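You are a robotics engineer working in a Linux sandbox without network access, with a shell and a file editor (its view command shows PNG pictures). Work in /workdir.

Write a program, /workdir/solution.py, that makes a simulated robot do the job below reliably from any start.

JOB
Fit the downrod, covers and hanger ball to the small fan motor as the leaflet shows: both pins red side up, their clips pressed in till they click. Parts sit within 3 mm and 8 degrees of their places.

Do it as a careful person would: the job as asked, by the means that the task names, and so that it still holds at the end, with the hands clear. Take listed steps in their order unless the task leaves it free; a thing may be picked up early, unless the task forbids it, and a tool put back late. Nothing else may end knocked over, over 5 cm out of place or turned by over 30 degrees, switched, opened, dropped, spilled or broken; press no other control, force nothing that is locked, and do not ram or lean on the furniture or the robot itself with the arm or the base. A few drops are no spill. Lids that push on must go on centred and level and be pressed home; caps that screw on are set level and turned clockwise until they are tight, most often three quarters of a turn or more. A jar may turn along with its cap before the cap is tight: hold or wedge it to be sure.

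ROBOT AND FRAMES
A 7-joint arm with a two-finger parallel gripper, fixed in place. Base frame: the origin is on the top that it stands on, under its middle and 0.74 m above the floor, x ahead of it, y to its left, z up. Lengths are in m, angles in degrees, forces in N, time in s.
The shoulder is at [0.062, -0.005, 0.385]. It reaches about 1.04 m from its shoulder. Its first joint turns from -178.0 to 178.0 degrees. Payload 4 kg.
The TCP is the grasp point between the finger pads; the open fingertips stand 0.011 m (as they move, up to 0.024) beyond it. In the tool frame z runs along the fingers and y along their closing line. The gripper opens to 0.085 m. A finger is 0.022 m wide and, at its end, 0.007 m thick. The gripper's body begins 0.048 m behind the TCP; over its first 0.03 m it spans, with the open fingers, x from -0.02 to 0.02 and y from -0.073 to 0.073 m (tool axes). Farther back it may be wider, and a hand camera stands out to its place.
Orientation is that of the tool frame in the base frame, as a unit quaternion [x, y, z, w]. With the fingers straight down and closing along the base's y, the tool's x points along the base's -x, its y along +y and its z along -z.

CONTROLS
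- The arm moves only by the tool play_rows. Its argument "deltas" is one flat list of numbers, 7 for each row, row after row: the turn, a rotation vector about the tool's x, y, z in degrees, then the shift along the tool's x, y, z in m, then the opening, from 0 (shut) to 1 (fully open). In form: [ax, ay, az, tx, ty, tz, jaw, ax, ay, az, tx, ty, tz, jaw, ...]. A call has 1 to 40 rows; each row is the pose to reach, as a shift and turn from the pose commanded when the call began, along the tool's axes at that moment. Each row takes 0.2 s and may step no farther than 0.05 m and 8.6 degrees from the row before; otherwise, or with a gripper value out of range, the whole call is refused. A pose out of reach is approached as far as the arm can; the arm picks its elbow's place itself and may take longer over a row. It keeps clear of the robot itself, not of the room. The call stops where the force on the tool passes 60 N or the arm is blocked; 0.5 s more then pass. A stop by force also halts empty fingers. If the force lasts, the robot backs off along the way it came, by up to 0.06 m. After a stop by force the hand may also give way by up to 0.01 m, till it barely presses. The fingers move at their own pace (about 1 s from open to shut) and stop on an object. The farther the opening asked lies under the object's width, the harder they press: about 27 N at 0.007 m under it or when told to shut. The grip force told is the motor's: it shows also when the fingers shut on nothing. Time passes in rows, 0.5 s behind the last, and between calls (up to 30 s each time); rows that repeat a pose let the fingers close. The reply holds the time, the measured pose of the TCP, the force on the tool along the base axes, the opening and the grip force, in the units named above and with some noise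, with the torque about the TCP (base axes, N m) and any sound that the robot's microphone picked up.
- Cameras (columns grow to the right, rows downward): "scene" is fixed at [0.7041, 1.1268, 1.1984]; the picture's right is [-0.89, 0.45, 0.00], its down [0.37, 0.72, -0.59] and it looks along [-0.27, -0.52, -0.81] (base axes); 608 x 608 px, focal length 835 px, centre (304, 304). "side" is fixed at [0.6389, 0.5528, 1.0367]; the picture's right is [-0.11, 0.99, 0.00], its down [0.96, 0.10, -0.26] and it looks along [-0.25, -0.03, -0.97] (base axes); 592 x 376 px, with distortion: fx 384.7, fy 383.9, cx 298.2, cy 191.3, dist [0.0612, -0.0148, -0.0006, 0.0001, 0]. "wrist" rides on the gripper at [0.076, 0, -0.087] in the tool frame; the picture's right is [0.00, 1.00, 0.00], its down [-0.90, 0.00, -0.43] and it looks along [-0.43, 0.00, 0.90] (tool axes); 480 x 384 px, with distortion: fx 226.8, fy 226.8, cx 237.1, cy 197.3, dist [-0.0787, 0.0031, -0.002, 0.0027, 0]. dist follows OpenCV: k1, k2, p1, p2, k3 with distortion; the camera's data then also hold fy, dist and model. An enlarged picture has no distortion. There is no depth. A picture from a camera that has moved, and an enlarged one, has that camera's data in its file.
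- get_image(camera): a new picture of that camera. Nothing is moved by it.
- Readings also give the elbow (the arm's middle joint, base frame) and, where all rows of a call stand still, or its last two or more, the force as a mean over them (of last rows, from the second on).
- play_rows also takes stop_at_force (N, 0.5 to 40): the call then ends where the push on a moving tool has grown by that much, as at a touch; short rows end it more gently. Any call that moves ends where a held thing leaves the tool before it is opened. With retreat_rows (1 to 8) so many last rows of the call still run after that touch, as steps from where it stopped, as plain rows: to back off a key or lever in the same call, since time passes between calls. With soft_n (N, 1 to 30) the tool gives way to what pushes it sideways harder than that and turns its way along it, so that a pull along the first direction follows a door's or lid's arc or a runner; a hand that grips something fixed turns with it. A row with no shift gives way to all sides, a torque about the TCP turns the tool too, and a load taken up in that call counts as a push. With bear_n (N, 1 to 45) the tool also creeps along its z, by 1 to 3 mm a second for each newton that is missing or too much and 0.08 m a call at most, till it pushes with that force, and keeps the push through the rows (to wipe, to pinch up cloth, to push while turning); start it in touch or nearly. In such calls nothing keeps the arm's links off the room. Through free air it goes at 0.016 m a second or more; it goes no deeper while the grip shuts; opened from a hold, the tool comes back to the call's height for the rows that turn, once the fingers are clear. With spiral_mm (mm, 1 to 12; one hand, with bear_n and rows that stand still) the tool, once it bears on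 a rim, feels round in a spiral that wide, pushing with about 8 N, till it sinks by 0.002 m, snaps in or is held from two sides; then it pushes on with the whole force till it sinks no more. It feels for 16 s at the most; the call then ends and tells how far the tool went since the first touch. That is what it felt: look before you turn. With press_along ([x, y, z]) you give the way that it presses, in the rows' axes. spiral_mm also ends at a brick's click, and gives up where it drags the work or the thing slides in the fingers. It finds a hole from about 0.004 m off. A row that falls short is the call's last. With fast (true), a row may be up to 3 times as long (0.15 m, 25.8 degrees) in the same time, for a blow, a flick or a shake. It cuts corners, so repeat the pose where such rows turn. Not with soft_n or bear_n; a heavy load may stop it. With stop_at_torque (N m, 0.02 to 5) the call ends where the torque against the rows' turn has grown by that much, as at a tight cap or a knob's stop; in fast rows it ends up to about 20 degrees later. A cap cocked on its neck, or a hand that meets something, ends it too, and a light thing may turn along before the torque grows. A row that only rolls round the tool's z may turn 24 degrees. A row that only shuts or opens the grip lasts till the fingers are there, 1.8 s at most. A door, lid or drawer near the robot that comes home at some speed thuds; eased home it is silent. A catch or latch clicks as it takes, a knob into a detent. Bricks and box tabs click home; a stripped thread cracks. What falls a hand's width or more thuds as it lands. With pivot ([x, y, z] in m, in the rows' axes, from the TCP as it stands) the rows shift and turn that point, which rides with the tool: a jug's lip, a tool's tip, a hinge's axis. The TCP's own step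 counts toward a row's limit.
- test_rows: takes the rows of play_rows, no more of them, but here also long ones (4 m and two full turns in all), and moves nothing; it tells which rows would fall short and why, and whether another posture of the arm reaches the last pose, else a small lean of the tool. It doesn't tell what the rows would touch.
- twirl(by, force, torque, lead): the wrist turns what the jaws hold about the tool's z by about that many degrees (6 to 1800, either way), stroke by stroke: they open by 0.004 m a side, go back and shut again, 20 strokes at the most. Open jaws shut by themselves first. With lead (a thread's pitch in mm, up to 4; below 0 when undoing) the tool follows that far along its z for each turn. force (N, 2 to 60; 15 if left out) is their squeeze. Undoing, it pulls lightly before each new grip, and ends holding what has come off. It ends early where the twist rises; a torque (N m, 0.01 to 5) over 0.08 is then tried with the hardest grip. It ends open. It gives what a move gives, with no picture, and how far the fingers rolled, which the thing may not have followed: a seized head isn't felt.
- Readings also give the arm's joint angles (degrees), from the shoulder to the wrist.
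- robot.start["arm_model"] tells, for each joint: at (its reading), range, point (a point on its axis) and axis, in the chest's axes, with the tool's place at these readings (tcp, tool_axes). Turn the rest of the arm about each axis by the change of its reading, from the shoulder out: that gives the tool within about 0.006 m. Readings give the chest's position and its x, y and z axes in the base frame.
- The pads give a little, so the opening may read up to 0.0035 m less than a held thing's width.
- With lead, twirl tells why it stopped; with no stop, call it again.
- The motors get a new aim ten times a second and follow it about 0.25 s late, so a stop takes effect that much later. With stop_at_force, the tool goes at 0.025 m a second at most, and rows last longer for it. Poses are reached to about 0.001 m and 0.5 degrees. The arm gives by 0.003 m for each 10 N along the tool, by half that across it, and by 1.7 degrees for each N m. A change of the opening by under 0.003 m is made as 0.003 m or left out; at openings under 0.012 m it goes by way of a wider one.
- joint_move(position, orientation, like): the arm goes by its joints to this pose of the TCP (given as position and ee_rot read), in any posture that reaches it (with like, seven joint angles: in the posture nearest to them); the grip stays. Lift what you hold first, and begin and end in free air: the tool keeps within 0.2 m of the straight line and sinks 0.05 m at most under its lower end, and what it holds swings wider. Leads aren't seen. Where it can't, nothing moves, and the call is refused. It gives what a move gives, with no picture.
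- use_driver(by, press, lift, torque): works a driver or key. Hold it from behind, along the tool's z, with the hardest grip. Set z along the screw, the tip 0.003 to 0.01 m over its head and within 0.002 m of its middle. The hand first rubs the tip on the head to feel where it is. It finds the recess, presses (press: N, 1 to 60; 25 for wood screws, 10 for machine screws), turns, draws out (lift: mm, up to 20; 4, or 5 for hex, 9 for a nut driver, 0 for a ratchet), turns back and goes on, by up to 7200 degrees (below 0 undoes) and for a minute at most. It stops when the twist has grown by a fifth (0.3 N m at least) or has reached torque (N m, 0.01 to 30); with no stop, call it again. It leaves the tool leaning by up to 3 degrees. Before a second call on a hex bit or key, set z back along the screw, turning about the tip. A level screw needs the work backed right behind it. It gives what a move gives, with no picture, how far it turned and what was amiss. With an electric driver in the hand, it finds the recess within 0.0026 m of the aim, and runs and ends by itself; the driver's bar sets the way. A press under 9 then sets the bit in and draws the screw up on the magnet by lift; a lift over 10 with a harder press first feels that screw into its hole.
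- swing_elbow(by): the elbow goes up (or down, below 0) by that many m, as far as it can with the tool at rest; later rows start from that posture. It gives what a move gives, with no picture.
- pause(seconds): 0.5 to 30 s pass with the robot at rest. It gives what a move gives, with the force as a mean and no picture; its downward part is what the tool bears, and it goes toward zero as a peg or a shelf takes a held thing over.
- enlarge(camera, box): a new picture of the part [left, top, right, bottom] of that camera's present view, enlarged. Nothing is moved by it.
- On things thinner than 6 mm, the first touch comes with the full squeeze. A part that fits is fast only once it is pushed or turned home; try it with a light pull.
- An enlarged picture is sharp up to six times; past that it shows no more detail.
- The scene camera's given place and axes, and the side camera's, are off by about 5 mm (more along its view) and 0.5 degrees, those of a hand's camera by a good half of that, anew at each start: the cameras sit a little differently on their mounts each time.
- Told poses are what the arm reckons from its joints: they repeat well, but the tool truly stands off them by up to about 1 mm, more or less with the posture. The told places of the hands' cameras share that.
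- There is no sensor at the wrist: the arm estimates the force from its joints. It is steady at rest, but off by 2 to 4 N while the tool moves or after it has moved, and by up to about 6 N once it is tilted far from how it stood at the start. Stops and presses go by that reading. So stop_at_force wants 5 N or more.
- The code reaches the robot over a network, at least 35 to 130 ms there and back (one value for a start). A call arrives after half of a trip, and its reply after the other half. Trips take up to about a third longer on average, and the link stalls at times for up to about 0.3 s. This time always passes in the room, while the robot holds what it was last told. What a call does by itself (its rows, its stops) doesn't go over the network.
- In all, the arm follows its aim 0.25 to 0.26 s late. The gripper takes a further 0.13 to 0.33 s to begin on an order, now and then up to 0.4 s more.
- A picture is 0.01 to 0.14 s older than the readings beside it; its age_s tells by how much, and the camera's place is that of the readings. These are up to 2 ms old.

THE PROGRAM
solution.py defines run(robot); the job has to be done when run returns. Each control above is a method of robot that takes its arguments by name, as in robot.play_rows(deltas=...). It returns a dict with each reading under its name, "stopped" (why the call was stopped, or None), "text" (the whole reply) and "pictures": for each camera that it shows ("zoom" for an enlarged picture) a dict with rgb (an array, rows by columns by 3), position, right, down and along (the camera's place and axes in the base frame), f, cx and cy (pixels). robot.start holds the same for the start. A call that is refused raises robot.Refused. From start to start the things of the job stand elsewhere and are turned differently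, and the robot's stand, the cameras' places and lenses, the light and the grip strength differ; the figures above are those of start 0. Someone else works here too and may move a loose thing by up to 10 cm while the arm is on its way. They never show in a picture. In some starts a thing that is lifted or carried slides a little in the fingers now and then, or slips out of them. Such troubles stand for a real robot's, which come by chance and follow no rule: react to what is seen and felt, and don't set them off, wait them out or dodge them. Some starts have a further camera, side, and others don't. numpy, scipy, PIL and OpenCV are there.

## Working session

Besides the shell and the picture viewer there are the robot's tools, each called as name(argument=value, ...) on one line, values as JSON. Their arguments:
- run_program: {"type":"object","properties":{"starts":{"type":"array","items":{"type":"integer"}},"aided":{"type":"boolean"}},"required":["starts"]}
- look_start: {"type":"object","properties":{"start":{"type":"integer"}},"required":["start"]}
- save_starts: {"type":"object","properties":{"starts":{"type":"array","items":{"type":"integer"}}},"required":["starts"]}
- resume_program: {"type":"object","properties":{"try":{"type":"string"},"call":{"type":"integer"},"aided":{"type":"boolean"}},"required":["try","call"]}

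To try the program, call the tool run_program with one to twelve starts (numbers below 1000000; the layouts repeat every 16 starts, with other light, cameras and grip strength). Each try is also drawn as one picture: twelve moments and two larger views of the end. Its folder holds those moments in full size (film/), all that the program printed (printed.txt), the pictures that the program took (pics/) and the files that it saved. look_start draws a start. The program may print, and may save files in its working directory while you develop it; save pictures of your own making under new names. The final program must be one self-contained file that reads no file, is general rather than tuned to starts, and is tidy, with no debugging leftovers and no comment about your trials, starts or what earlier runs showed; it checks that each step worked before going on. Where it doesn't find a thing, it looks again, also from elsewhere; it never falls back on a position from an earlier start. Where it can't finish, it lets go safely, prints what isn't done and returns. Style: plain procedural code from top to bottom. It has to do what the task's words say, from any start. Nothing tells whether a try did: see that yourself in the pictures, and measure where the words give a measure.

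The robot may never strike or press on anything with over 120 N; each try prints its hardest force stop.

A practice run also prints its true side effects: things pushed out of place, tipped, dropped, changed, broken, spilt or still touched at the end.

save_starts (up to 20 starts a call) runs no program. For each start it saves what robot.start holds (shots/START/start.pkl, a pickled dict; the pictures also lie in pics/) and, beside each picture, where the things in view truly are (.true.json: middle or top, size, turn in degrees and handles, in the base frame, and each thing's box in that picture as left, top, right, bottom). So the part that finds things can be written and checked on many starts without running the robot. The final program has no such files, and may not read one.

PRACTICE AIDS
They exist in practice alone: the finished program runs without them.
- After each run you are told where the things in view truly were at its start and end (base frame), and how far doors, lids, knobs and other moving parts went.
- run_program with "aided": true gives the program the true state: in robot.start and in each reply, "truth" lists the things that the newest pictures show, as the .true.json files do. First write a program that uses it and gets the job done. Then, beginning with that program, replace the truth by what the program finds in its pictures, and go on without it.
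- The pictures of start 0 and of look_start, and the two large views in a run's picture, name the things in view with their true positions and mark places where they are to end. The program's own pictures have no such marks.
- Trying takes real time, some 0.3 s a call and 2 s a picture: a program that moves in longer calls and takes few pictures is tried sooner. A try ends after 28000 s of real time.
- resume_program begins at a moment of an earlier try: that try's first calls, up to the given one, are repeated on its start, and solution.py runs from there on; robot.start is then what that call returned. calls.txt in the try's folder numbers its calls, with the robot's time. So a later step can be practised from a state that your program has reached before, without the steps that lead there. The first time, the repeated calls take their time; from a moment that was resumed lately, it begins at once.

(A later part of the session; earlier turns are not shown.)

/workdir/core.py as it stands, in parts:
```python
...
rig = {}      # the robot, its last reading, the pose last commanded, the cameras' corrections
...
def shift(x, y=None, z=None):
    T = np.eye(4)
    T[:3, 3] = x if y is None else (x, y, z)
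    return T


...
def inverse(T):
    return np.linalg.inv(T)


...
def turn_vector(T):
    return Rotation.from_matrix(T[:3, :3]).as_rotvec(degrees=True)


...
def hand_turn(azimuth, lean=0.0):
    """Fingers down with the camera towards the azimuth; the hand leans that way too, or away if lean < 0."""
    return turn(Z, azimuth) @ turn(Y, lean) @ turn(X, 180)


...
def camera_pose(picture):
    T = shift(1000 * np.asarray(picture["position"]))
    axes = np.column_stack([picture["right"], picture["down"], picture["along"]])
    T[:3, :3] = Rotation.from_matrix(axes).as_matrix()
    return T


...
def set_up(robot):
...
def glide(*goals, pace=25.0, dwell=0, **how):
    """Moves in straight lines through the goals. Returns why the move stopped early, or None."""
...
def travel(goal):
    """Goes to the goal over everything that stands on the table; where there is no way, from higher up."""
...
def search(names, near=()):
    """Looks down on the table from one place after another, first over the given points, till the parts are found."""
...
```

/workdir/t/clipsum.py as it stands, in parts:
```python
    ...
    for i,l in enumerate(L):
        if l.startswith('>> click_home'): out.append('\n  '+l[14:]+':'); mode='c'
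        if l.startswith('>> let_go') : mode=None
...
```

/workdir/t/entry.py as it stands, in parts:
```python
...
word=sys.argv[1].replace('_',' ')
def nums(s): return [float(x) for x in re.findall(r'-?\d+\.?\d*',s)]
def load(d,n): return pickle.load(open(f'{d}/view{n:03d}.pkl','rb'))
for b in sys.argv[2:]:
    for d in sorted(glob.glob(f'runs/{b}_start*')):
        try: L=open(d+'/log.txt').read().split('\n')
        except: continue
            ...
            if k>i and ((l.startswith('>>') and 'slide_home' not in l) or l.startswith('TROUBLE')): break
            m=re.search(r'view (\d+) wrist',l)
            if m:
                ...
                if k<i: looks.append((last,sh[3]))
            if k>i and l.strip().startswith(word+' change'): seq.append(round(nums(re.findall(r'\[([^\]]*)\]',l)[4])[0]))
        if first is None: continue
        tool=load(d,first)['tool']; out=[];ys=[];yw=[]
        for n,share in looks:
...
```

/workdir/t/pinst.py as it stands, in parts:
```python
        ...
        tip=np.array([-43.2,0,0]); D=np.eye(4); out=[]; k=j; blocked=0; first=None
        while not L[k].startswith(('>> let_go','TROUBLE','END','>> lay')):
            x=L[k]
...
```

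```bash
cd /workdir; cat > t/dbg.py <<'EOF'
from dev import *
import glob,sys
def load(d,n): return pickle.load(open(f'{d}/view{n:03d}.pkl','rb'))
d='runs/033_start242'
last=None
for n in range(1,260,1):
    try: v=load(d,n)
    except: break
    if v['camera']!='wrist': continue
    p=v['picture']; told=camera_pose(p)@inverse(v['mount']); D=inverse(v['tool'])@told
    o=told[:3,3]-v['tool'][:3,3]
    if np.abs(o).max()<0.02: continue
    if last is not None and np.linalg.norm(o-last)<0.25: continue
    last=o
    print(n,'zoom' if p.get('dist') is None else 'FULL','pos',v['tool'][:3,3].round(),'q',v['joints'].round().astype(int),'base off',o,'tool off',D[:3,3],'rot',turn_vector(D))
EOF
python3 -m t.dbg | cut -c1-190; cat src/f_kit.py
```

```text
2 FULL pos [536. -82. 311.] q [  23   36   55   89  -30   71 -144] base off [0.22 0.01 0.02] tool off [-0.22  0.01 -0.02] rot [-0.03 -0.01 -0.04]
3 FULL pos [504. -72. 354.] q [ -8  15   2 100  -1  55   1] base off [-0.42 -1.21 -0.07] tool off [-0.23  1.26  0.03] rot [-0.15  0.03 -0.01]
4 zoom pos [ 560. -121.  185.] q [-14  41  -1  90   1  49 -81] base off [-0.46 -0.3   0.08] tool off [ 0.32  0.44 -0.08] rot [-0.02 -0.03  0.03]
5 zoom pos [ 560. -122.  185.] q [-27  44 -22  89  20  51 -16] base off [-0.46 -1.05  0.06] tool off [-0.2   1.13 -0.05] rot [-0.04  0.03  0.  ]
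6 zoom pos [ 561. -122.  185.] q [-38  49 -42  89  38  57  50] base off [ 0.35 -0.91  0.23] tool off [-0.69  0.69 -0.23] rot [-0.08 -0.01 -0.07]
11 zoom pos [337. -72. 338.] q [-17   2  -2 118   0  60   0] base off [-0.74 -1.29  0.13] tool off [-0.4   1.43 -0.13] rot [0.02 0.01 0.07]
16 zoom pos [336. -73. 338.] q [-17   2  -2 118   0  60   0] base off [0.1 0.  0. ] tool off [ 0.1  -0.02 -0.  ] rot [ 0. -0.  0.]
20 zoom pos [738. -65. 354.] q [-6 48  0 43  0 79  0] base off [-0.29 -1.18  0.37] tool off [-0.11  1.2  -0.39] rot [-0.    0.   -0.02]
27 zoom pos [ 386. -184.  204.] q [-31  26  -1 117   0  37  54] base off [ 0.16 -1.26  0.06] tool off [-0.39  1.21 -0.06] rot [-0.01  0.12 -0.07]
29 zoom pos [ 386. -184.  173.] q [-31  30  -1 119   0  32  54] base off [ 0.24 -1.45  0.27] tool off [-0.39  1.42 -0.27] rot [ 0.    0.12 -0.07]
31 zoom pos [ 385. -184.  203.] q [-31  26  -1 118   1  36  54] base off [ 0.03 -1.12  0.11] tool off [-0.44  1.03 -0.11] rot [-0.01  0.04 -0.08]
35 zoom pos [ 560. -121.  302.] q [-14  33   0  82   1  66  13] base off [-0.01  0.   -0.09] tool off [-0.01 -0.    0.09] rot [-0.   -0.01 -0.  ]
37 zoom pos [ 562. -119.  286.] q [-14  34   0  83   1  64  13] base off [-0.53 -1.33  0.06] tool off [-0.52  1.33 -0.05] rot [-0.06  0.07 -0.02]
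39 zoom pos [ 561. -118.  281.] q [-13  33   0  84   1  61  12] base off [-0.17 -1.12 -0.15] tool off [-0.16  1.12  0.16] rot [-0.12  0.04  0.02]
41 zoom pos [ 562. -119.  240.] q [-14  37   0  87   1  56  13] base off [-0.42 -1.11  0.09] tool off [-0.41  1.11 -0.08] rot [-0.01 -0.07 -0.01]
43 zoom pos [ 561. -119.  289.] q [-14  33   0  83   1  64  13] base off [ 0.19 -1.38  0.28] tool off [ 0.19  1.38 -0.27] rot [ 0.    0.05 -0.  ]
45 zoom pos [ 230. -192.   82.] q [-58  44  -2 126 -11  28 -13] base off [-0.86 -0.69  0.11] tool off [ 0.47  0.96 -0.26] rot [-0.06  0.03 -0.11]
47 zoom pos [ 230. -192.   52.] q [-56  50  -1 125 -12  24 -14] base off [-0.62 -0.56  0.12] tool off [ 0.4   0.71 -0.23] rot [-0.05 -0.02 -0.08]
51 zoom pos [ 467. -120.  126.] q [ -38   40  -19  134   -6  -15 -148] base off [-0.2   0.11  0.13] tool off [ 0.13  0.12 -0.2 ] rot [-0.09  0.1   0.04]
54 zoom pos [ 467. -119.  126.] q [ -38   40  -19  134   -6  -15 -148] base off [-0.    0.1  -0.11] tool off [0.05 0.1  0.1 ] rot [-0.    0.01  0.  ]
56 zoom pos [ 472. -118.  125.] q [ -38   40  -20  134   -6  -16 -149] base off [ 0.04 -0.05  0.08] tool off [-0.08 -0.05 -0.06] rot [-0.11  0.    0.  ]
64 zoom pos [ 493. -118.  125.] q [ -35   40  -18  129   -9  -12 -149] base off [-0.32  0.36  0.28] tool off [ 0.19  0.36 -0.39] rot [-0.06 -0.02 -0.05]
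66 zoom pos [ 493. -118.  125.] q [ -35   40  -18  129   -9  -12 -149] base off [ 0.1 -0.   0. ] tool off [-0.09  0.    0.04] rot [-0. -0. -0.]
80 zoom pos [ 523. -119.  125.] q [ -31   41  -16  124  -11   -8 -149] base off [-0.36  0.    0.52] tool off [ 0.11 -0.   -0.62] rot [-0.07 -0.07 -0.03]
82 zoom pos [ 523. -119.  125.] q [ -31   41  -16  124  -11   -8 -149] base off [ 0.1 -0.  -0. ] tool off [-0.09  0.    0.05] rot [-0.  0.  0.]
84 zoom pos [ 490. -119.  161.] q [ -36   34  -18  129  -11   -5 -148] base off [0.25 0.3  0.05] tool off [-0.24  0.31  0.06] rot [-0.08 -0.08 -0.01]
86 zoom pos [719.  -8. 119.] q [-2 68 -2 42  2 74  0] base off [-0.18 -1.24  0.05] tool off [-0.17  1.24 -0.04] rot [-0.11  0.02 -0.02]
88 zoom pos [702. -33. 104.] q [-21  74  -2  46 -37  77 -55] base off [-0.78 -0.69  0.11] tool off [ 0.44  0.77 -0.55] rot [-0.11  0.08  0.07]
90 zoom pos [705. -33.  74.] q [-20  79  -2  41 -37  79 -57] base off [-0.5  -0.68  0.21] tool off [ 0.38  0.5  -0.6 ] rot [-0.05  0.01  0.03]
97 zoom pos [ 610. -148.  187.] q [-33  63  -1  56 -32  85 -48] base off [ 0.    0.1  -0.09] tool off [-0.02  0.    0.14] rot [-0. -0.  0.]
99 zoom pos [ 579. -146.  166.] q [-33  60   0  67 -32  78 -44] base off [-0.68 -0.92  0.14] tool off [ 0.65  0.65 -0.69] rot [-0.1  -0.02 -0.05]
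101 zoom pos [ 580. -146.  163.] q [-33  59   0  68 -32  76 -44] base off [-0.78 -0.71  0.29] tool off [ 0.4   0.75 -0.68] rot [-0.02  0.    0.06]
103 zoom pos [ 580. -146.  160.] q [-33  60   0  68 -32  76 -44] base off [-0.86 -0.8  -0.08] tool off [ 0.7   0.83 -0.45] rot [-0.02 -0.01  0.08]
105 zoom pos [ 579. -146.  148.] q [-34  61   0  68 -33  76 -43] base off [-0.46 -0.94  0.  ] tool off [ 0.74  0.43 -0.59] rot [-0.01  0.08 -0.06]
107 zoom pos [ 580. -148.  138.] q [-34  62   0  67 -33  75 -42] base off [-0.88 -0.73  0.07] tool off [ 0.54  0.86 -0.52] rot [-0.04 -0.03  0.05]
109 zoom pos [ 580. -145.  142.] q [-31  59   1  71 -31  71 -44] base off [-0.59 -0.8  -0.1 ] tool off [ 0.73  0.56 -0.37] rot [-0.18  0.08 -0.05]
111 zoom pos [ 621. -121.  192.] q [-10  69   0  32   4 104   9] base off [-0.47 -1.19  0.11] tool off [-0.45  1.2   0.09] rot [-0.15 -0.01 -0.  ]
113 zoom pos [ 621. -123.  192.] q [-10  69   0  32   4 104   9] base off [-0.01  0.   -0.09] tool off [ 0.03 -0.    0.08] rot [-0.   -0.01  0.  ]
115 zoom pos [366.  -5. 142.] q [-39  44   1 130 119 -45  -6] base off [ 0.01 -1.4   0.1 ] tool off [-0.93  0.38 -0.98] rot [-0.08  0.02  0.03]
117 zoom pos [365.  -2. 113.] q [-39  50   0 130 115 -42   0] base off [ 0.47 -1.17 -0.3 ] tool off [-0.95  0.75 -0.45] rot [ 0.02 -0.11  0.06]
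119 zoom pos [364.  -3. 142.] q [-39  44   1 131 118 -45  -6] base off [ 0.38 -1.13  0.1 ] tool off [-0.67  0.66 -0.73] rot [-0.02  0.03  0.08]
121 zoom pos [ 553. -118.  356.] q [-17  10  -5 123  33   6 -35] base off [-0.57 -1.02 -0.2 ] tool off [-0.34  1.14 -0.04] rot [0.02 0.07 0.05]
131 zoom pos [ 555. -116.  172.] q [ 13  43  33 136  22 -40 -34] base off [-0.87 -0.89  0.03] tool off [-0.43  1.1  -0.42] rot [ 0.11  0.1  -0.01]
135 zoom pos [880.  54.  79.] q [  8  70   6  68   6  -1 -14] base off [-0.45 -1.12 -0.19] tool off [-0.46  1.12 -0.17] rot [ 0.05 -0.01  0.05]
141 zoom pos [ 555. -117.  288.] q [ -5  19   8 132   0 -14  -4] base off [-0.86 -0.82 -0.07] tool off [-0.48  1.02 -0.37] rot [ 0.03  0.03 -0.01]
143 zoom pos [ 554. -118.  288.] q [ -5  19   8 132   0 -14  -4] base off [-0.01  0.01 -0.1 ] tool off [-0.08 -0.    0.06] rot [ 0.   -0.01  0.  ]
145 zoom pos [ 557. -118.  272.] q [ -8  22   6 132   2 -16  -6] base off [-0.4  -1.13 -0.33] tool off [-0.28  1.2   0.17] rot [0.01 0.01 0.06]
147 zoom pos [ 556. -117.  204.] q [ -8  34   6 136   2 -33  -6] base off [-0.41 -1.   -0.07] tool off [-0.13  1.07 -0.04] rot [ 0.08 -0.06  0.07]
151 zoom pos [ 556. -116.  218.] q [ -7  31   6 135   1 -30  -5] base off [-0.4  -0.86 -0.4 ] tool off [-0.39  0.94  0.18] rot [ 0.02 -0.04  0.03]
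153 zoom pos [ 731. -254.  115.] q [-28  70  -2  43 -15  63 -12] base off [-0.64 -0.94  0.14] tool off [ 0.22  1.04 -0.43] rot [-0.01  0.01 -0.06]
155 zoom pos [ 736. -246.   85.] q [-27  72  -2  42 -15  61 -12] base off [-0.81 -0.84 -0.28] tool off [ 0.03  1.2  -0.05] rot [-0.01  0.02 -0.05]
157 zoom pos [ 732. -187.  354.] q [-15  52   2  36  -2  82   0] base off [-0.63 -1.02  0.12] tool off [-0.3   1.15 -0.18] rot [-0.03 -0.01  0.02]
160 zoom pos [ 733. -252.  115.] q [-27  70  -1  41 -15  64 -12] base off [-0.5  -0.74 -0.09] tool off [ 0.17  0.87 -0.15] rot [-0.07  0.    0.03]
162 zoom pos [ 739. -246.   85.] q [-27  73  -2  41 -16  62 -12] base off [-0.83 -0.95  0.08] tool off [ 0.09  1.19 -0.43] rot [-0.08  0.05 -0.01]
164 zoom pos [ 741. -242.  116.] q [-26  70  -1  42 -15  64 -13] base off [-0.55 -0.97  0.24] tool off [ 0.3   0.97 -0.52] rot [-0.04  0.04 -0.09]
166 zoom pos [ 515. -161.  326.] q [-30  24  -2  93 -16  59 -10] base off [-0.72 -0.88  0.08] tool off [ 0.12  1.07 -0.36] rot [-0.11  0.03 -0.07]
168 zoom pos [ 514. -162.  326.] q [-30  24  -2  93 -16  59 -10] base off [-0.1  0.  -0.1] tool off [-0.07  0.09  0.08] rot [-0. -0.  0.]
172 zoom pos [ 517. -160.  310.] q [-30  25  -2  95 -16  56  -9] base off [-0.56 -1.21  0.07] tool off [ 0.47  1.19 -0.38] rot [-0.13  0.02 -0.09]
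174 zoom pos [ 517. -160.  239.] q [-30  31  -3 101 -17  44  -6] base off [-0.7  -1.01 -0.11] tool off [ 0.23  1.2  -0.19] rot [-0.02  0.02 -0.01]
176 zoom pos [ 516. -160.  216.] q [-30  33  -3 102 -18  41  -5] base off [-0.4  -0.93  0.1 ] tool off [ 0.38  0.89 -0.32] rot [-0.06 -0.03  0.06]
178 zoom pos [ 517. -161.  266.] q [-29  28  -2  98 -16  49  -8] base off [-0.92 -1.12  0.02] tool off [ 0.15  1.39 -0.37] rot [-0.07 -0.04  0.07]
180 zoom pos [ 286. -175.  108.] q [-38  35  -1 137   4   8   3] base off [-0.58 -0.77  0.14] tool off [-0.11  0.96 -0.14] rot [-0.03  0.07  0.07]
182 zoom pos [ 286. -174.   79.] q [-38  41   0 137   5   2   3] base off [-0.52 -1.11  0.12] tool off [ 0.1   1.22 -0.12] rot [-0.06 -0.02  0.03]
186 zoom pos [ 515. -118.  321.] q [-15  26  -1  89   1  65  13] base off [-0.23 -0.86  0.18] tool off [-0.21  0.86 -0.17] rot [-0.02  0.02  0.05]
190 zoom pos [ 560. -118.  321.] q [-14  32  -1  80   1  69  11] base off [-0.09 -1.27  0.35] tool off [-0.06  1.27 -0.34] rot [-0.02  0.04  0.04]
192 zoom pos [ 561. -119.  308.] q [-14  33  -1  80   0  67  12] base off [ 0.   -1.34  0.12] tool off [ 0.04  1.34 -0.12] rot [-0.07  0.11  0.06]
196 zoom pos [ 561. -119.  277.] q [-14  35  -1  83   1  63  11] base off [-0.08 -1.62 -0.07] tool off [-0.04  1.63  0.07] rot [ 0.   -0.05  0.06]
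198 zoom pos [ 561. -119.  280.] q [-14  34  -1  83   1  64  11] base off [-0.16 -1.17  0.01] tool off [-0.13  1.18 -0.01] rot [-0.02 -0.03 -0.06]
200 zoom pos [ 559. -119.  277.] q [-14  34  -1  85   1  61  12] base off [-0.22 -1.54 -0.04] tool off [-0.18  1.55  0.05] rot [0.03 0.03 0.07]
202 zoom pos [ 561. -118.  249.] q [-14  36  -1  87   1  57  11] base off [-0.6  -1.27  0.12] tool off [-0.56  1.29 -0.12] rot [0.01 0.09 0.07]
204 zoom pos [ 560. -119.  299.] q [-14  32  -1  82   1  65  11] base off [-0.39 -0.95  0.11] tool off [-0.36  0.97 -0.11] rot [0.02 0.1  0.07]
206 zoom pos [626.  11.  83.] q [ 4 57  0 79  9 45 70] base off [ 0.63 -0.77 -0.04] tool off [-0.65  0.74  0.12] rot [-0.06 -0.08 -0.02]
208 zoom pos [626.  12.  54.] q [ 4 60  0 77  8 45 70] base off [ 0.54 -0.67  0.47] tool off [-0.62  0.64 -0.42] rot [-0.01  0.01  0.08]
210 zoom pos [717. -65.  83.] q [-4 67 -1 54  7 60 80] base off [ 0.34 -0.8  -0.02] tool off [-0.73  0.46  0.09] rot [-0.12  0.01 -0.02]
212 zoom pos [ 476. -117.  249.] q [-17  27  -1 104   0  49  15] base off [-0.02 -1.41  0.2 ] tool off [ 0.01  1.41 -0.19] rot [-0.04 -0.   -0.04]
217 zoom pos [ 483. -117.  248.] q [-18  28  -2 102  -1  50  16] base off [-0.25 -1.43  0.31] tool off [-0.21  1.42 -0.34] rot [0.   0.09 0.06]
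219 zoom pos [ 485. -117.  247.] q [-17  28  -1 101  -1  50  15] base off [-0.3  -1.57  0.06] tool off [-0.27  1.58 -0.09] rot [-0.05  0.01  0.04]
221 zoom pos [ 496. -117.  248.] q [-17  29  -1 100  -1  51  15] base off [-0.18 -1.19 -0.37] tool off [-0.15  1.2   0.35] rot [-0.03  0.07  0.04]
229 zoom pos [ 512. -117.  248.] q [-17  31  -1  96  -1  52  15] base off [-0.38 -1.1   0.33] tool off [-0.35  1.1  -0.35] rot [-0.03  0.07  0.05]
231 zoom pos [ 512. -118.  248.] q [-17  31  -1  96  -1  52  15] base off [-0.01 -0.   -0.09] tool off [-0.01  0.    0.09] rot [ 0.   -0.01 -0.  ]
233 zoom pos [ 520. -117.  248.] q [-16  32  -1  95  -1  53  14] base off [-0.03 -1.03 -0.03] tool off [-0.    1.03  0.01] rot [-0.01  0.04  0.06]
237 zoom pos [ 528. -117.  248.] q [-16  32  -1  94  -1  54  14] base off [-0.29 -1.37 -0.26] tool off [-0.26  1.38  0.23] rot [-0.02  0.07  0.05]
239 zoom pos [ 528. -119.  248.] q [-16  32  -1  94  -1  54  14] base off [-0.    0.09 -0.  ] tool off [-0.   -0.09  0.  ] rot [-0.  0. -0.]
241 zoom pos [ 535. -118.  248.] q [-16  33  -1  92  -1  54  14] base off [-0.3  -1.16  0.15] tool off [-0.27  1.16 -0.18] rot [-0.01  0.05  0.04]
245 zoom pos [ 512. -114.  292.] q [-16  27  -1  93  -1  59  14] base off [-0.18 -1.34 -0.07] tool off [-0.15  1.35  0.04] rot [-0.01  0.07  0.05]
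247 zoom pos [765. -49. 110.] q [-14  83   1  16 -25  88 -73] base off [-0.52 -0.98 -0.08] tool off [ 0.92  0.51 -0.35] rot [-0.08  0.03 -0.09]
249 zoom pos [762. -10. 115.] q [ -1  70   0  40  -1  69 -88] base off [-0.75 -0.48  0.19] tool off [ 0.47  0.75 -0.22] rot [0.   0.04 0.08]
253 zoom pos [765. -10. 114.] q [ -1  73   1  33  -1  74 -88] base off [-0.47 -0.64 -0.04] tool off [0.64 0.47 0.04] rot [-0.06  0.    0.01]
256 zoom pos [ 610. -125.  318.] q [-12  38   1  68   0  74 -79] base off [-0.43 -0.45  0.12] tool off [ 0.47  0.42 -0.11] rot [-0.    0.03  0.04]
# ---------------------------------------------------------------- finding the kit

def kit_from_colour(views):
    """The pose at which the green board, with the motor standing on it, best matches the views."""
    pitch, axis = 6.0, np.arange(-1250.0, 1251.0, 6.0)
    x, y = np.meshgrid(axis, axis)
    layers = []
    for height in (BOARD_TOP, 45.0):
        green = np.zeros(x.shape, np.float32)
        for view in views:
            pixels = project(view, np.dstack([x, y, np.full(x.shape, height)]))
            r, g, b = np.moveaxis(sample(view["rgb"], pixels).astype(np.float32) + 3, -1, 0)
            green += np.where((g > 1.12 * r) & (g > 1.18 * b), 1.0, -0.3) * in_picture(view, pixels) * (r + g + b > 15)
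        layers.append(np.clip(green, -0.3, 1))
    u, v = np.meshgrid(*[np.arange(-75, 76) * pitch] * 2)
    motor = cv2.filter2D(layers[1], -1, -2 * (np.hypot(u, v) < 98).astype(np.float32))
    best = (-np.inf, None)
    for yaw in range(0, 360, 3):
        outside = SHAPES["board"]["distance"](carry(turn(Z, -yaw), np.dstack([u, v, np.full(u.shape, BOARD_TOP)])))
        pattern = np.where(outside <= 0, np.hypot(u, v) > 150, -1.5 * (outside < 40)).astype(np.float32)
        _, score, _, (column, row) = cv2.minMaxLoc(cv2.filter2D(layers[0], -1, pattern) + motor)
        if score > best[0]:
            best = score, shift(axis[column], axis[row], 0) @ turn(Z, yaw)
    return best[1]


def place_kit(T):
    for name in ("motor", "board", "holders"):
        things[name] = estimate(T, [4, 4, 0.3, 0.03, 0.03, 0.5], SHAPES[name])


def outward(point):
    """The azimuth that points away from the robot."""
    return heading(point - rig["arm"]["points"][0])


def over(x, y):
    """Brings the wrist camera high over a point of the kit frame, with the fingers out of the way."""
    point = carry(kit(), [x, y, BOARD_TOP])
    look_from(point - 115 * turn(Z, outward(point))[:3, 0], outward(point), -10, 460)
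    return point


def find_kit():
    """Finds the board and the motor on it; where the guess is not borne out, looks from further places."""
    views = [snapshot("scene"), snapshot("wrist")]
    for azimuth in (0, 50, -50, 100, -100):
        place_kit(kit_from_colour(views))
        board = doubt(things["board"], [30, 30, 0.3, 0.03, 0.03, 4])
        try:
            over(0, -30)
            views.append(snapshot("wrist"))
            found = fit([(views[-1], board)], [board, rig["lens"]["wrist"]], 40, [things["motor"]])[0, 0]
            if found > 0.5:
                return place_kit(board["T"])
        except Trouble:
            pass
        things.clear()
        travel(turn(Z, azimuth) @ shift(480, 0, 420) @ hand_turn(0, -20))
        views.append(snapshot("wrist"))
    raise Trouble("the kit was not found")


def calibrate():
    """Measures how both cameras really sit, on the coupling and on the fingers."""
    motor, board, lens = things["motor"], things["board"], rig["lens"]
    coupling, pairs = carry(kit(), [0, 0, 105]), []
    set_jaws(50)
    for azimuth in (-80, 0, 80):
        T = shift(coupling + [0, 0, 80]) @ hand_turn(outward(coupling) + azimuth)
        glide(T) if pairs else travel(T)
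        pairs.append((close_up("wrist", coupling, 90), motor))
    unknowns = [motor, lens["wrist"]] + [view["drift"] for view, _ in pairs]
    fit(pairs, unknowns, 15)
    for opening in (50, 14):
        set_jaws(opening)
        view = close_up("wrist", carry(rig["tool"], [6, 0, 0]), max(45, opening + 25))
        pairs.append((view, estimate(np.eye(4), [1] * 6, fingers_shape(view["width"]), held=True)))
    found = fit(pairs, unknowns, 2)
    if found[:, 0].min() < 0.6:
        raise Trouble("the motor's coupling was not recognised")
    place_kit(motor["T"])
    set_jaws(FULL_OPENING)


def calibrate_scene_camera():
    """Measures how the scene camera really stands, on the board and the coupling."""
    lens, motor = rig["lens"]["scene"], things["motor"]
    pairs = [(snapshot("scene"), things["board"])]
    fit(pairs, [lens], 30, [motor])
    pairs.append((close_up("scene", carry(kit(), [0, 0, 105]), 90), motor))
    fit(pairs, [lens], 8, [motor])
    rely_on(lens, [0.7, 0.7, 1.5, 0.02, 0.02, 0.1])
```

```bash
cd /workdir; cat > t/dbg.py <<'EOF'
from dev import *
import glob,sys,re
def load(d,n): return pickle.load(open(f'{d}/view{n:03d}.pkl','rb'))
def nums(s): return [float(x) for x in re.findall(r'-?\d+\.?\d*',s)]
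for d in sorted(glob.glob('runs/033_start*')):
    A=[];y=[];P=[];R0=None;Q=[]
    for n in range(1,330,1):
        try: v=load(d,n)
        except: break
        if v['camera']!='wrist': continue
        p=v['picture']; told=camera_pose(p)@inverse(v['mount'])
        if R0 is None: R0=v['arm']['tool'][:3,:3]
        if n>1 and prev['call']+1==v['call'] or n>1 and 0: pass
        o=told[:3,3]-v['tool'][:3,3]; prev=v
        if np.abs(o).max()<0.15: continue
        A.append(np.c_[np.eye(3),-told[:3,:3]]); y.append(o); P.append(told[:3,3]); Q.append(v['joints'])
    A=np.array(A);y=np.array(y); x=np.linalg.lstsq(A.reshape(-1,6),y.ravel(),rcond=None)[0]; r=y-A@x
    L=open(d+'/log.txt').read().split('\n'); D=[]
    for a,b in zip(L,L[1:]):
        if ' play_' in a and ' pause' in b and 'STOP' not in a: D.append(np.subtract(nums(re.findall(r'\[([^\]]*)\]',a)[0]),nums(re.findall(r'\[([^\]]*)\]',b)[0])))
    near=[k for k in range(1,len(P)) if np.linalg.norm(P[k]-P[k-1])<12 and np.abs(Q[k]-Q[k-1]).max()<5]
    print(d[5:],'b',x[:3],'R0c',R0@x[3:],'res',r.std(0),'near',np.std([y[k]-y[k-1] for k in near],axis=0)/1.41,'rest',np.std(D,axis=0)/1.41)
EOF
sed -i 's/^for d in sorted/prev=dict(call=0)\nfor d in sorted/' t/dbg.py; python3 -m t.dbg | cut -c1-190
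```

```text
033_start236 b [-0.53  0.23 -0.32] R0c [-0.62  0.29 -0.58] res [0.16 0.16 0.16] near [0.18 0.12 0.11] rest [0.11 0.11 0.25]
033_start237 b [-0.47 -0.14 -0.28] R0c [-0.55 -0.16 -0.2 ] res [0.16 0.18 0.15] near [0.16 0.17 0.12] rest [0.14 0.12 0.23]
033_start238 b [ 0.36  0.42 -0.22] R0c [0.7  0.08 0.02] res [0.15 0.13 0.16] near [0.1  0.06 0.11] rest [0.14 0.09 0.22]
033_start239 b [ 0.03  0.42 -0.25] R0c [-0.01  0.36 -0.39] res [0.16 0.13 0.15] near [0.21 0.08 0.12] rest [0.14 0.13 0.2 ]
033_start240 b [-0.41  0.48 -0.37] R0c [-0.39  0.42 -0.67] res [0.15 0.15 0.16] near [0.13 0.13 0.13] rest [0.11 0.14 0.24]
033_start241 b [ 0.41  0.55 -0.37] R0c [0.48 0.48 0.03] res [0.16 0.14 0.16] near [0.16 0.15 0.15] rest [0.11 0.09 0.18]
033_start242 b [-0.05 -0.6  -0.37] R0c [-0.17 -0.6  -0.48] res [0.17 0.15 0.16] near [0.13 0.15 0.19] rest [0.13 0.11 0.2 ]
033_start243 b [-0.18 -0.48 -0.21] R0c [-0.12 -0.47 -0.63] res [0.16 0.15 0.17] near [0.14 0.16 0.18] rest [0.13 0.11 0.22]
033_start244 b [-0.28  0.49 -0.27] R0c [-0.27  0.29 -0.32] res [0.16 0.16 0.16] near [0.16 0.16 0.13] rest [0.15 0.16 0.21]
033_start245 b [-0.18  0.53 -0.32] R0c [-0.49  0.56 -0.78] res [0.18 0.18 0.16] near [0.17 0.23 0.16] rest [0.15 0.14 0.24]
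033_start246 b [-0.06 -0.46 -0.28] R0c [-0.11 -0.6  -0.21] res [0.17 0.15 0.15] near [0.15 0.11 0.12] rest [0.13 0.12 0.19]
033_start247 b [-0.17 -0.64 -0.31] R0c [-0.24 -0.85 -0.25] res [0.16 0.15 0.16] near [0.16 0.18 0.13] rest [0.13 0.13 0.23]
```

```bash
cd /workdir; sed -i "s/tool=load(d,first)\['tool'\]/tool=load(d,first+1)['tool']/" t/entry.py; python3 -m t.entry upper_pin 033 026 | sed 's/| yaw[^[]*//'
```

```text
033 236 z -0.3* -0.2* -0.2* | y 0.1 0.0 0.0 [38, 30, 22, 16, 6] 6
033 237 z -0.5* -0.8 -0.6 0.5 | y -0.2 -0.1 -0.5 -0.3 [37, 37, 36, 36, 36] 14
033 239 z -0.0* 0.2 -0.9 -0.6 | y 0.5 0.8 1.1 0.9 [41, 41, 34, 35, 35] 12
033 240 z 0.6* 0.5 0.6 0.3 | y 1.0 0.8 0.8 0.7 [38, 30, 23, 14, 7] 6
033 241 z -0.1* -0.2* -0.1* | y -0.3 -0.3 -0.2 [39, 31, 23, 15, 6] 6
033 242 z -0.1* -0.3* -0.2* | y -0.2 -0.4 -0.4 [38, 30, 21, 13, 5] 6
033 243 z -0.1* -0.1* -0.1* | y -0.3 -0.4 -0.1 [38, 30, 22, 14, 6] 6
033 244 z -1.2* -1.0* -1.0* -0.6* 0.0* | y 1.9 1.7 1.7 1.1 0.5 [48, 44, 34, 19, 14] 8
033 245 z 0.3* 0.4* 1.0* | y 0.2 0.2 -0.3 [38, 30, 23, 15, 7] 6
033 246 z -0.8* -0.6 -0.5 0.1 | y -0.2 -0.1 0.1 0.2 [37, 35, 35, 35, 35] 16
033 247 z 1.2* -2.6 0.1 -0.6 | y -1.6 1.1 0.0 0.5 [40, 41, 41, 42, 39] 6
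026 188 z -0.1* -0.1* 0.0* | y 0.4 0.5 0.2 [39, 30, 23, 15, 7] 6
026 189 z -0.0 -0.9 -0.3 | y -0.3 -0.1 -0.6 [39, 36, 28, 21, 18] 7
026 190 z 0.3* 0.3* 0.1* | y -0.3 -0.2 0.0 [38, 35, 26, 18, 10] 7
026 191 z 0.7 -1.1 0.4 | y -1.0 -1.1 -2.3 [45, 37, 36, 36, 36] 20
026 192 z 0.4* 0.7* 0.4* | y -0.1 0.1 0.2 [39, 31, 23, 15, 7] 6
026 193 z 0.2* -0.2* -0.4* | y 0.9 1.0 1.8 [38, 36, 28, 20, 12] 7
026 194 z 0.2 -0.1 0.4 | y 0.6 0.4 0.4 [41, 36, 28, 20, 11] 8
026 195 z -0.6* -0.6* -0.8* | y 0.6 0.5 0.7 [38, 31, 24, 16, 7] 6
026 196 z 0.9 0.0 0.2 | y -1.1 -1.1 -1.1 [39, 29, 21, 12, 5] 6
026 197 z -0.5 -0.3 -0.5 | y 0.8 0.8 -0.4 [41, 36, 31, 27, 15] 8
026 198 z -0.6 -0.2 -0.2 | y -0.1 -1.1 -0.4 [42, 35, 34, 35, 29] 12
```

```bash
cd /workdir; cat > t/offs.py <<'EOF'
# reading offset (kit frame) at the clip's press, against what came of it
from dev import *
import glob,sys,re
def load(d,n): return pickle.load(open(f'{d}/view{n:03d}.pkl','rb'))
def nums(s): return [float(x) for x in re.findall(r'-?\d+\.?\d*',s)]
for b in sys.argv[1:]:
  for d in sorted(glob.glob(f'runs/{b}_start*')):
    L=open(d+'/log.txt').read().split('\n'); last=[];out=''
    for k,l in enumerate(L):
        m=re.search(r'view (\d+) wrist',l)
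        if m: last.append(int(m.group(1)))
        if l.startswith('>> click_home'):
            name=l[14:].strip(); pin=name.replace('clip','pin'); os_=[]
            for n in last[-3:]:
                v=load(d,n); o=(camera_pose(v['picture'])@inverse(v['mount']))[:3,3]-v['tool'][:3,3]
                if np.abs(o).max()>0.1: os_.append(v['things']['board'][0][:3,:3].T@o)
            snap=False;roll=None;before=[nums(re.findall(r'\[([^\]]*)\]',x)[3])[2] for x in L[k-8:k] if x.strip().startswith(pin+' change')]
            for x in L[k+1:]:
                if x.startswith('>> let_go') or x.startswith('TROUBLE'): break
                snap|='snap' in x
                if roll is None and x.strip().startswith(pin+' change'): roll=nums(re.findall(r'\[([^\]]*)\]',x)[3])[2]
            out+=' | %s off %s %s roll %s->%s'%(name[0],np.mean(os_,axis=0)[:2].round(1) if os_ else '', 'ok' if snap else 'FAIL',before[-1] if before else '',roll)
    print(d[5:].replace('_start',' '),out)
EOF
python3 -m t.offs 026 033 030 029
```

```text
026 188  | l off [-0.5  0.9] ok roll -0.2->-0.1 | u off [-0.4  0.8] ok roll -1.0->-0.9
026 189  | l off [-0.6  0.1] FAIL roll 0.5->None | u off [0.2 1.2] ok roll -0.1->-0.6
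026 190  | l off [-0.2  0.4] ok roll -1.0->-0.9 | u off [-0.4  0.2] ok roll -0.8->0.0
026 191  | l off [-0.1  0.1] ok roll -1.3->-1.7 | u off [-0.6 -0.2] FAIL roll 0.2->-0.8
026 192  | l off [-0.2  0. ] ok roll 2.6->3.2 | u off [0.9 0. ] ok roll -1.5->-3.4
026 193  | l off [0.1 0.4] ok roll -0.8->-1.1 | u off [ 0.4 -0. ] ok roll -1.0->-1.0
026 194  | l off [-0.2 -0.8] ok roll -1.0->-1.5 | u off [-0.2 -1.1] ok roll -1.2->-1.0
026 195  | l off [-1.2  0.2] ok roll 0.5->3.4 | u off [-1.4  0.4] ok roll -1.5->-0.6
026 196  | l off [-0.8  0.3] ok roll -0.9->-0.8 | u off [0.7 1.1] ok roll -1.5->-1.4
026 197  | l off [0.4 0.6] ok roll -1.5->-2.0 | u off [0.5 0.7] ok roll -3.4->-3.1
026 198  | l off [-0.1 -0.5] ok roll ->-1.0 | u off [-0.3 -0.6] ok roll -1.0->-0.9
026 199  | l off [-0.1  0.1] FAIL roll -1.4->-1.6
033 236  | l off [-0.2 -0.9] ok roll -1.3->-2.0
033 237  | l off [-0.2 -0.1] ok roll -0.1->0.4
033 238  | l off [ 0.5 -0.2] ok roll 0.3->-4.9
033 239  | u off [0.8 0. ] ok roll -0.2->-0.8
033 240  | l off [0.  0.1] ok roll -2.0->-5.7 | u off [0.8 0.9] ok roll -1.1->-2.1
033 241  | l off [1.  0.2] ok roll 0.6->0.9 | u off [0.9 0.1] ok roll -0.1->-5.2
033 242  | l off [0.7 0.8] ok roll 2.5->-7.1 | u off [0.5 0.4] ok roll -0.4->2.6
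033 243  | l off [-1.1  0.2] ok roll 0.4->0.0 | u off [-1.  -0.1] ok roll 0.2->0.1
033 244  | l off [-0.2  0.5] ok roll -2.6->-3.7 | u off [0.4 0.9] ok roll -1.7->-1.6
033 245  | l off [0.8 1.4] ok roll -1.0->-2.1 | u off [0.8 0.9] ok roll 0.0->-0.6
033 246  | l off [-1.1 -0.2] ok roll -1.6->-1.4 | u off [-1.1 -0.2] ok roll -0.1->-1.8
033 247  | l off [-1.7  0.5] ok roll -3.6->0.7 | u off [-1.4  0.4] ok roll -0.7->-0.7
030 175  | l off [-0.1  0.1] FAIL roll -1.3->-1.2 | u off [-0.8 -0.2] ok roll -1.0->-1.0
030 191  | l off [-0.2 -0.3] ok roll -1.3->-1.4 | u off [-0.4 -0.3] ok roll -0.7->-0.6
030 199  | l off [-0.1  0.1] ok roll -0.9->-0.7 | u off [1.1 0.3] ok roll -1.8->-1.5
030 212  | l off [-0.1  0.1] FAIL roll -1.4->-9.4 | u off [1. 0.] FAIL roll -1.2->-0.7
030 215  | l off [-0.4  0.2] FAIL roll -1.3->-1.4 | u off [0.6 0.9] FAIL roll 1.5->1.2
030 218  | l off [ 0.3 -0.3] FAIL roll -0.2->-1.0
030 220  | l off [0.9 0.3] FAIL roll -0.2->-0.1 | u off [0.9 0.3] FAIL roll -0.3->0.1
030 222  | l off [0.1 0.5] FAIL roll -1.7->-1.7 | u off [0.2 0.5] FAIL roll -0.3->-0.3
030 224  | l off [0.4 0.2] FAIL roll 0.1->0.1 | u off [-1.3  0.8] FAIL roll -1.0->-0.4
030 225  | l off [0.1 0.8] FAIL roll -1.9->-1.7 | u off [0.2 0.7] FAIL roll -0.5->-0.5
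030 226  | l off [-0.1 -0.6] FAIL roll -1.4->-1.5 | u off [ 0.1 -0.6] FAIL roll -0.7->-0.0
030 227  | l off [ 0.5 -1.1] FAIL roll 3.1->3.9 | u off [ 0.4 -1.1] FAIL roll -1.4->-1.0
029 212  | l off [-0.1  0.3] FAIL roll -1.3->-11.3
029 213  | l off [-0.4  0.1] FAIL roll -0.4->-0.8 | u off [-0.6  0.7] FAIL roll 0.1->0.1
029 214  | l off [-0.6 -0.4] FAIL roll -0.3->-0.3 | u off [-0.7 -0.5] FAIL roll -0.4->-0.5
029 215  | l off [-0.5  0. ] FAIL roll -1.6->-1.8 | u off [0.6 0.8] FAIL roll -0.6->-0.7
029 216  | l off [0.1 0.2] FAIL roll -2.0->-1.8 | u off [ 0.6 -0.3] FAIL roll -1.4->-1.3
029 217 
029 218  | l off [0.2 0. ] FAIL roll -0.7->-0.6 | u off [ 0.2 -0.4] FAIL roll -0.0->-1.9
029 219  | l off [0.5 0.2] FAIL roll -1.3->-1.5 | u off [-0.3  0.9] FAIL roll -0.8->-0.6
029 220  | l off [1.1 0.5] FAIL roll -0.6->-0.4
029 221  | l off [-0.2  0.4] FAIL roll 1.3->0.1 | u off [ 0.7 -0.5] FAIL roll -0.8->-1.0
029 222 
029 223  | l off [ 0. -0.] FAIL roll -2.1->-2.3 | u off [ 0.4 -0.4] FAIL roll -1.8->-1.7
```

```bash
cd /workdir; ls runs/033_start246 | grep -v "^view\|^state"; sed -n 553,556p runs/033_start246/calls.txt | cut -c1-400
```

```text
calls.txt
film
film.png
log.txt
pics
printed.txt
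solution.py
553 890.9 s play_rows
554 892.7 s play_rows
555 893.9 s pause
556 894.0 s enlarge
```

```bash
cd /workdir; cat > t/stick.py <<'EOF'
def run(robot):
    set_up(robot); out=[]
    def rec(tag):
        D=rig['tool']@inverse(rig['aim'])
        out.append((tag,rig['aim'].copy(),rig['tool'].copy(),rig['joints'].copy(),rig['force'].copy()))
    def mv(tag,d,**k):
        glide(shift(d)@rig['aim'],**k); rec(tag)
    for P,yaw in (((520,-100,330),0),((560,60,330),70)):
        T=shift(P)@hand_turn(yaw); travel(T); rec('start')
        for axis in (X,Y):
            side=np.cross(Z,axis)
            for k in range(5): mv('fwd',8*axis,pace=1.5,stop_at_force=7)
            for k in range(2): mv('same',0*axis,pace=1.5)
            for k in range(5): mv('side+',0.3*side,pace=1.5)
            for k in range(7): mv('side-',-0.3*side,pace=1.5)
            for k in range(5): mv('up',0.3*Z,pace=1.5)
            for k in range(5): mv('down',-0.3*Z,pace=1.5)
            for k in range(3): mv('back',-8*axis,pace=1.5,stop_at_force=7)
            for k in range(4): mv('fwd',2.5*axis,pace=3,stop_at_force=7)
            for k in range(4): mv('fwd',2.5*axis+(-1)**k*0.7*side,pace=3,stop_at_force=7)
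        for k in range(8): mv('sink',-12*Z,pace=1.5,stop_at_force=7)
    import pickle; pickle.dump(out,open('out.pkl','wb'))
EOF
cat core.py t/stick.py > solution.py
```

```text
(no output)
```

run_program(starts=[0,1])

```text
start 0: the program ran to its end; ended at 214 s after 180 calls; force stops 0; side effects: none; picture: runs/034_start0/film.png
truly, at the start (base frame, m): short downrod middle [0.217, 0.665, 0.085], turned 115.0 degrees; cross pin middle [0.151, 0.723, 0.012], turned -53.0 degrees; coupling cover middle [0.302, 0.675, 0.053], turned 2.0 degrees; trim ring middle [0.382, 0.227, 0.014], turned -148.0 degrees; white canopy middle [0.219, 0.284, 0.035], turned -157.0 degrees; hanger ball middle [0.227, 0.765, 0.035], turned 60.0 degrees; cross pin middle [0.487, 0.557, 0.01], turned 171.0 degrees; small fan motor middle [0.282, 0.49, 0.066], turned 90.0 degrees; green kit board middle [0.312, 0.49, 0.017], turned 90.0 degrees
truly, at the end (base frame, m): short downrod middle [0.217, 0.665, 0.085], turned 115.0 degrees; cross pin middle [0.151, 0.723, 0.012], turned -53.0 degrees; coupling cover middle [0.302, 0.675, 0.053], turned 2.0 degrees; trim ring middle [0.382, 0.227, 0.014], turned -148.0 degrees; white canopy middle [0.219, 0.284, 0.035], turned -157.0 degrees; hanger ball middle [0.227, 0.765, 0.035], turned 60.0 degrees; cross pin middle [0.487, 0.557, 0.01], turned 171.0 degrees; spring clip middle [0.394, 0.284, 0.034], turned 90.0 degrees; spring clip middle [0.394, 0.344, 0.034], turned 90.0 degrees

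start 1: the program ran to its end; ended at 201 s after 179 calls; force stops 0; side effects: dr leaflet is still touched; picture: runs/034_start1/film.png
truly, at the start (base frame, m): short downrod middle [0.615, -0.167, 0.085], turned 25.0 degrees; cross pin middle [0.452, -0.389, 0.014], turned 156.0 degrees; coupling cover middle [0.787, -0.363, 0.053], turned -99.0 degrees; trim ring middle [0.28, -0.405, 0.014], turned 96.0 degrees; white canopy middle [0.205, -0.197, 0.035], turned 0.0 degrees; hanger ball middle [0.715, -0.177, 0.035], turned -30.0 degrees; cross pin middle [0.732, -0.257, 0.014], turned 51.0 degrees; spring clip middle [0.235, -0.344, 0.034], turned 0.0 degrees; spring clip middle [0.295, -0.344, 0.034], turned 0.0 degrees; small fan motor middle [0.44, -0.232, 0.066], turned 0.0 degrees; green kit board middle [0.44, -0.262, 0.017], turned 0.0 degrees; downrod leaflet middle [0.454, 0.046, 0.133], turned 5.0 degrees
truly, at the end (base frame, m): short downrod middle [0.615, -0.167, 0.085], turned 25.0 degrees; cross pin middle [0.452, -0.389, 0.014], turned 156.0 degrees; coupling cover middle [0.787, -0.363, 0.053], turned -99.0 degrees; trim ring middle [0.28, -0.405, 0.014], turned 96.0 degrees; white canopy middle [0.205, -0.197, 0.035], turned 0.0 degrees; hanger ball middle [0.715, -0.177, 0.035], turned -30.0 degrees; cross pin middle [0.732, -0.257, 0.014], turned 51.0 degrees; spring clip middle [0.235, -0.344, 0.034], turned 0.0 degrees; spring clip middle [0.295, -0.344, 0.034], turned 0.0 degrees; downrod leaflet middle [0.454, 0.046, 0.133], turned 5.0 degrees; small fan motor middle [0.44, -0.232, 0.066], turned 0.0 degrees
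```

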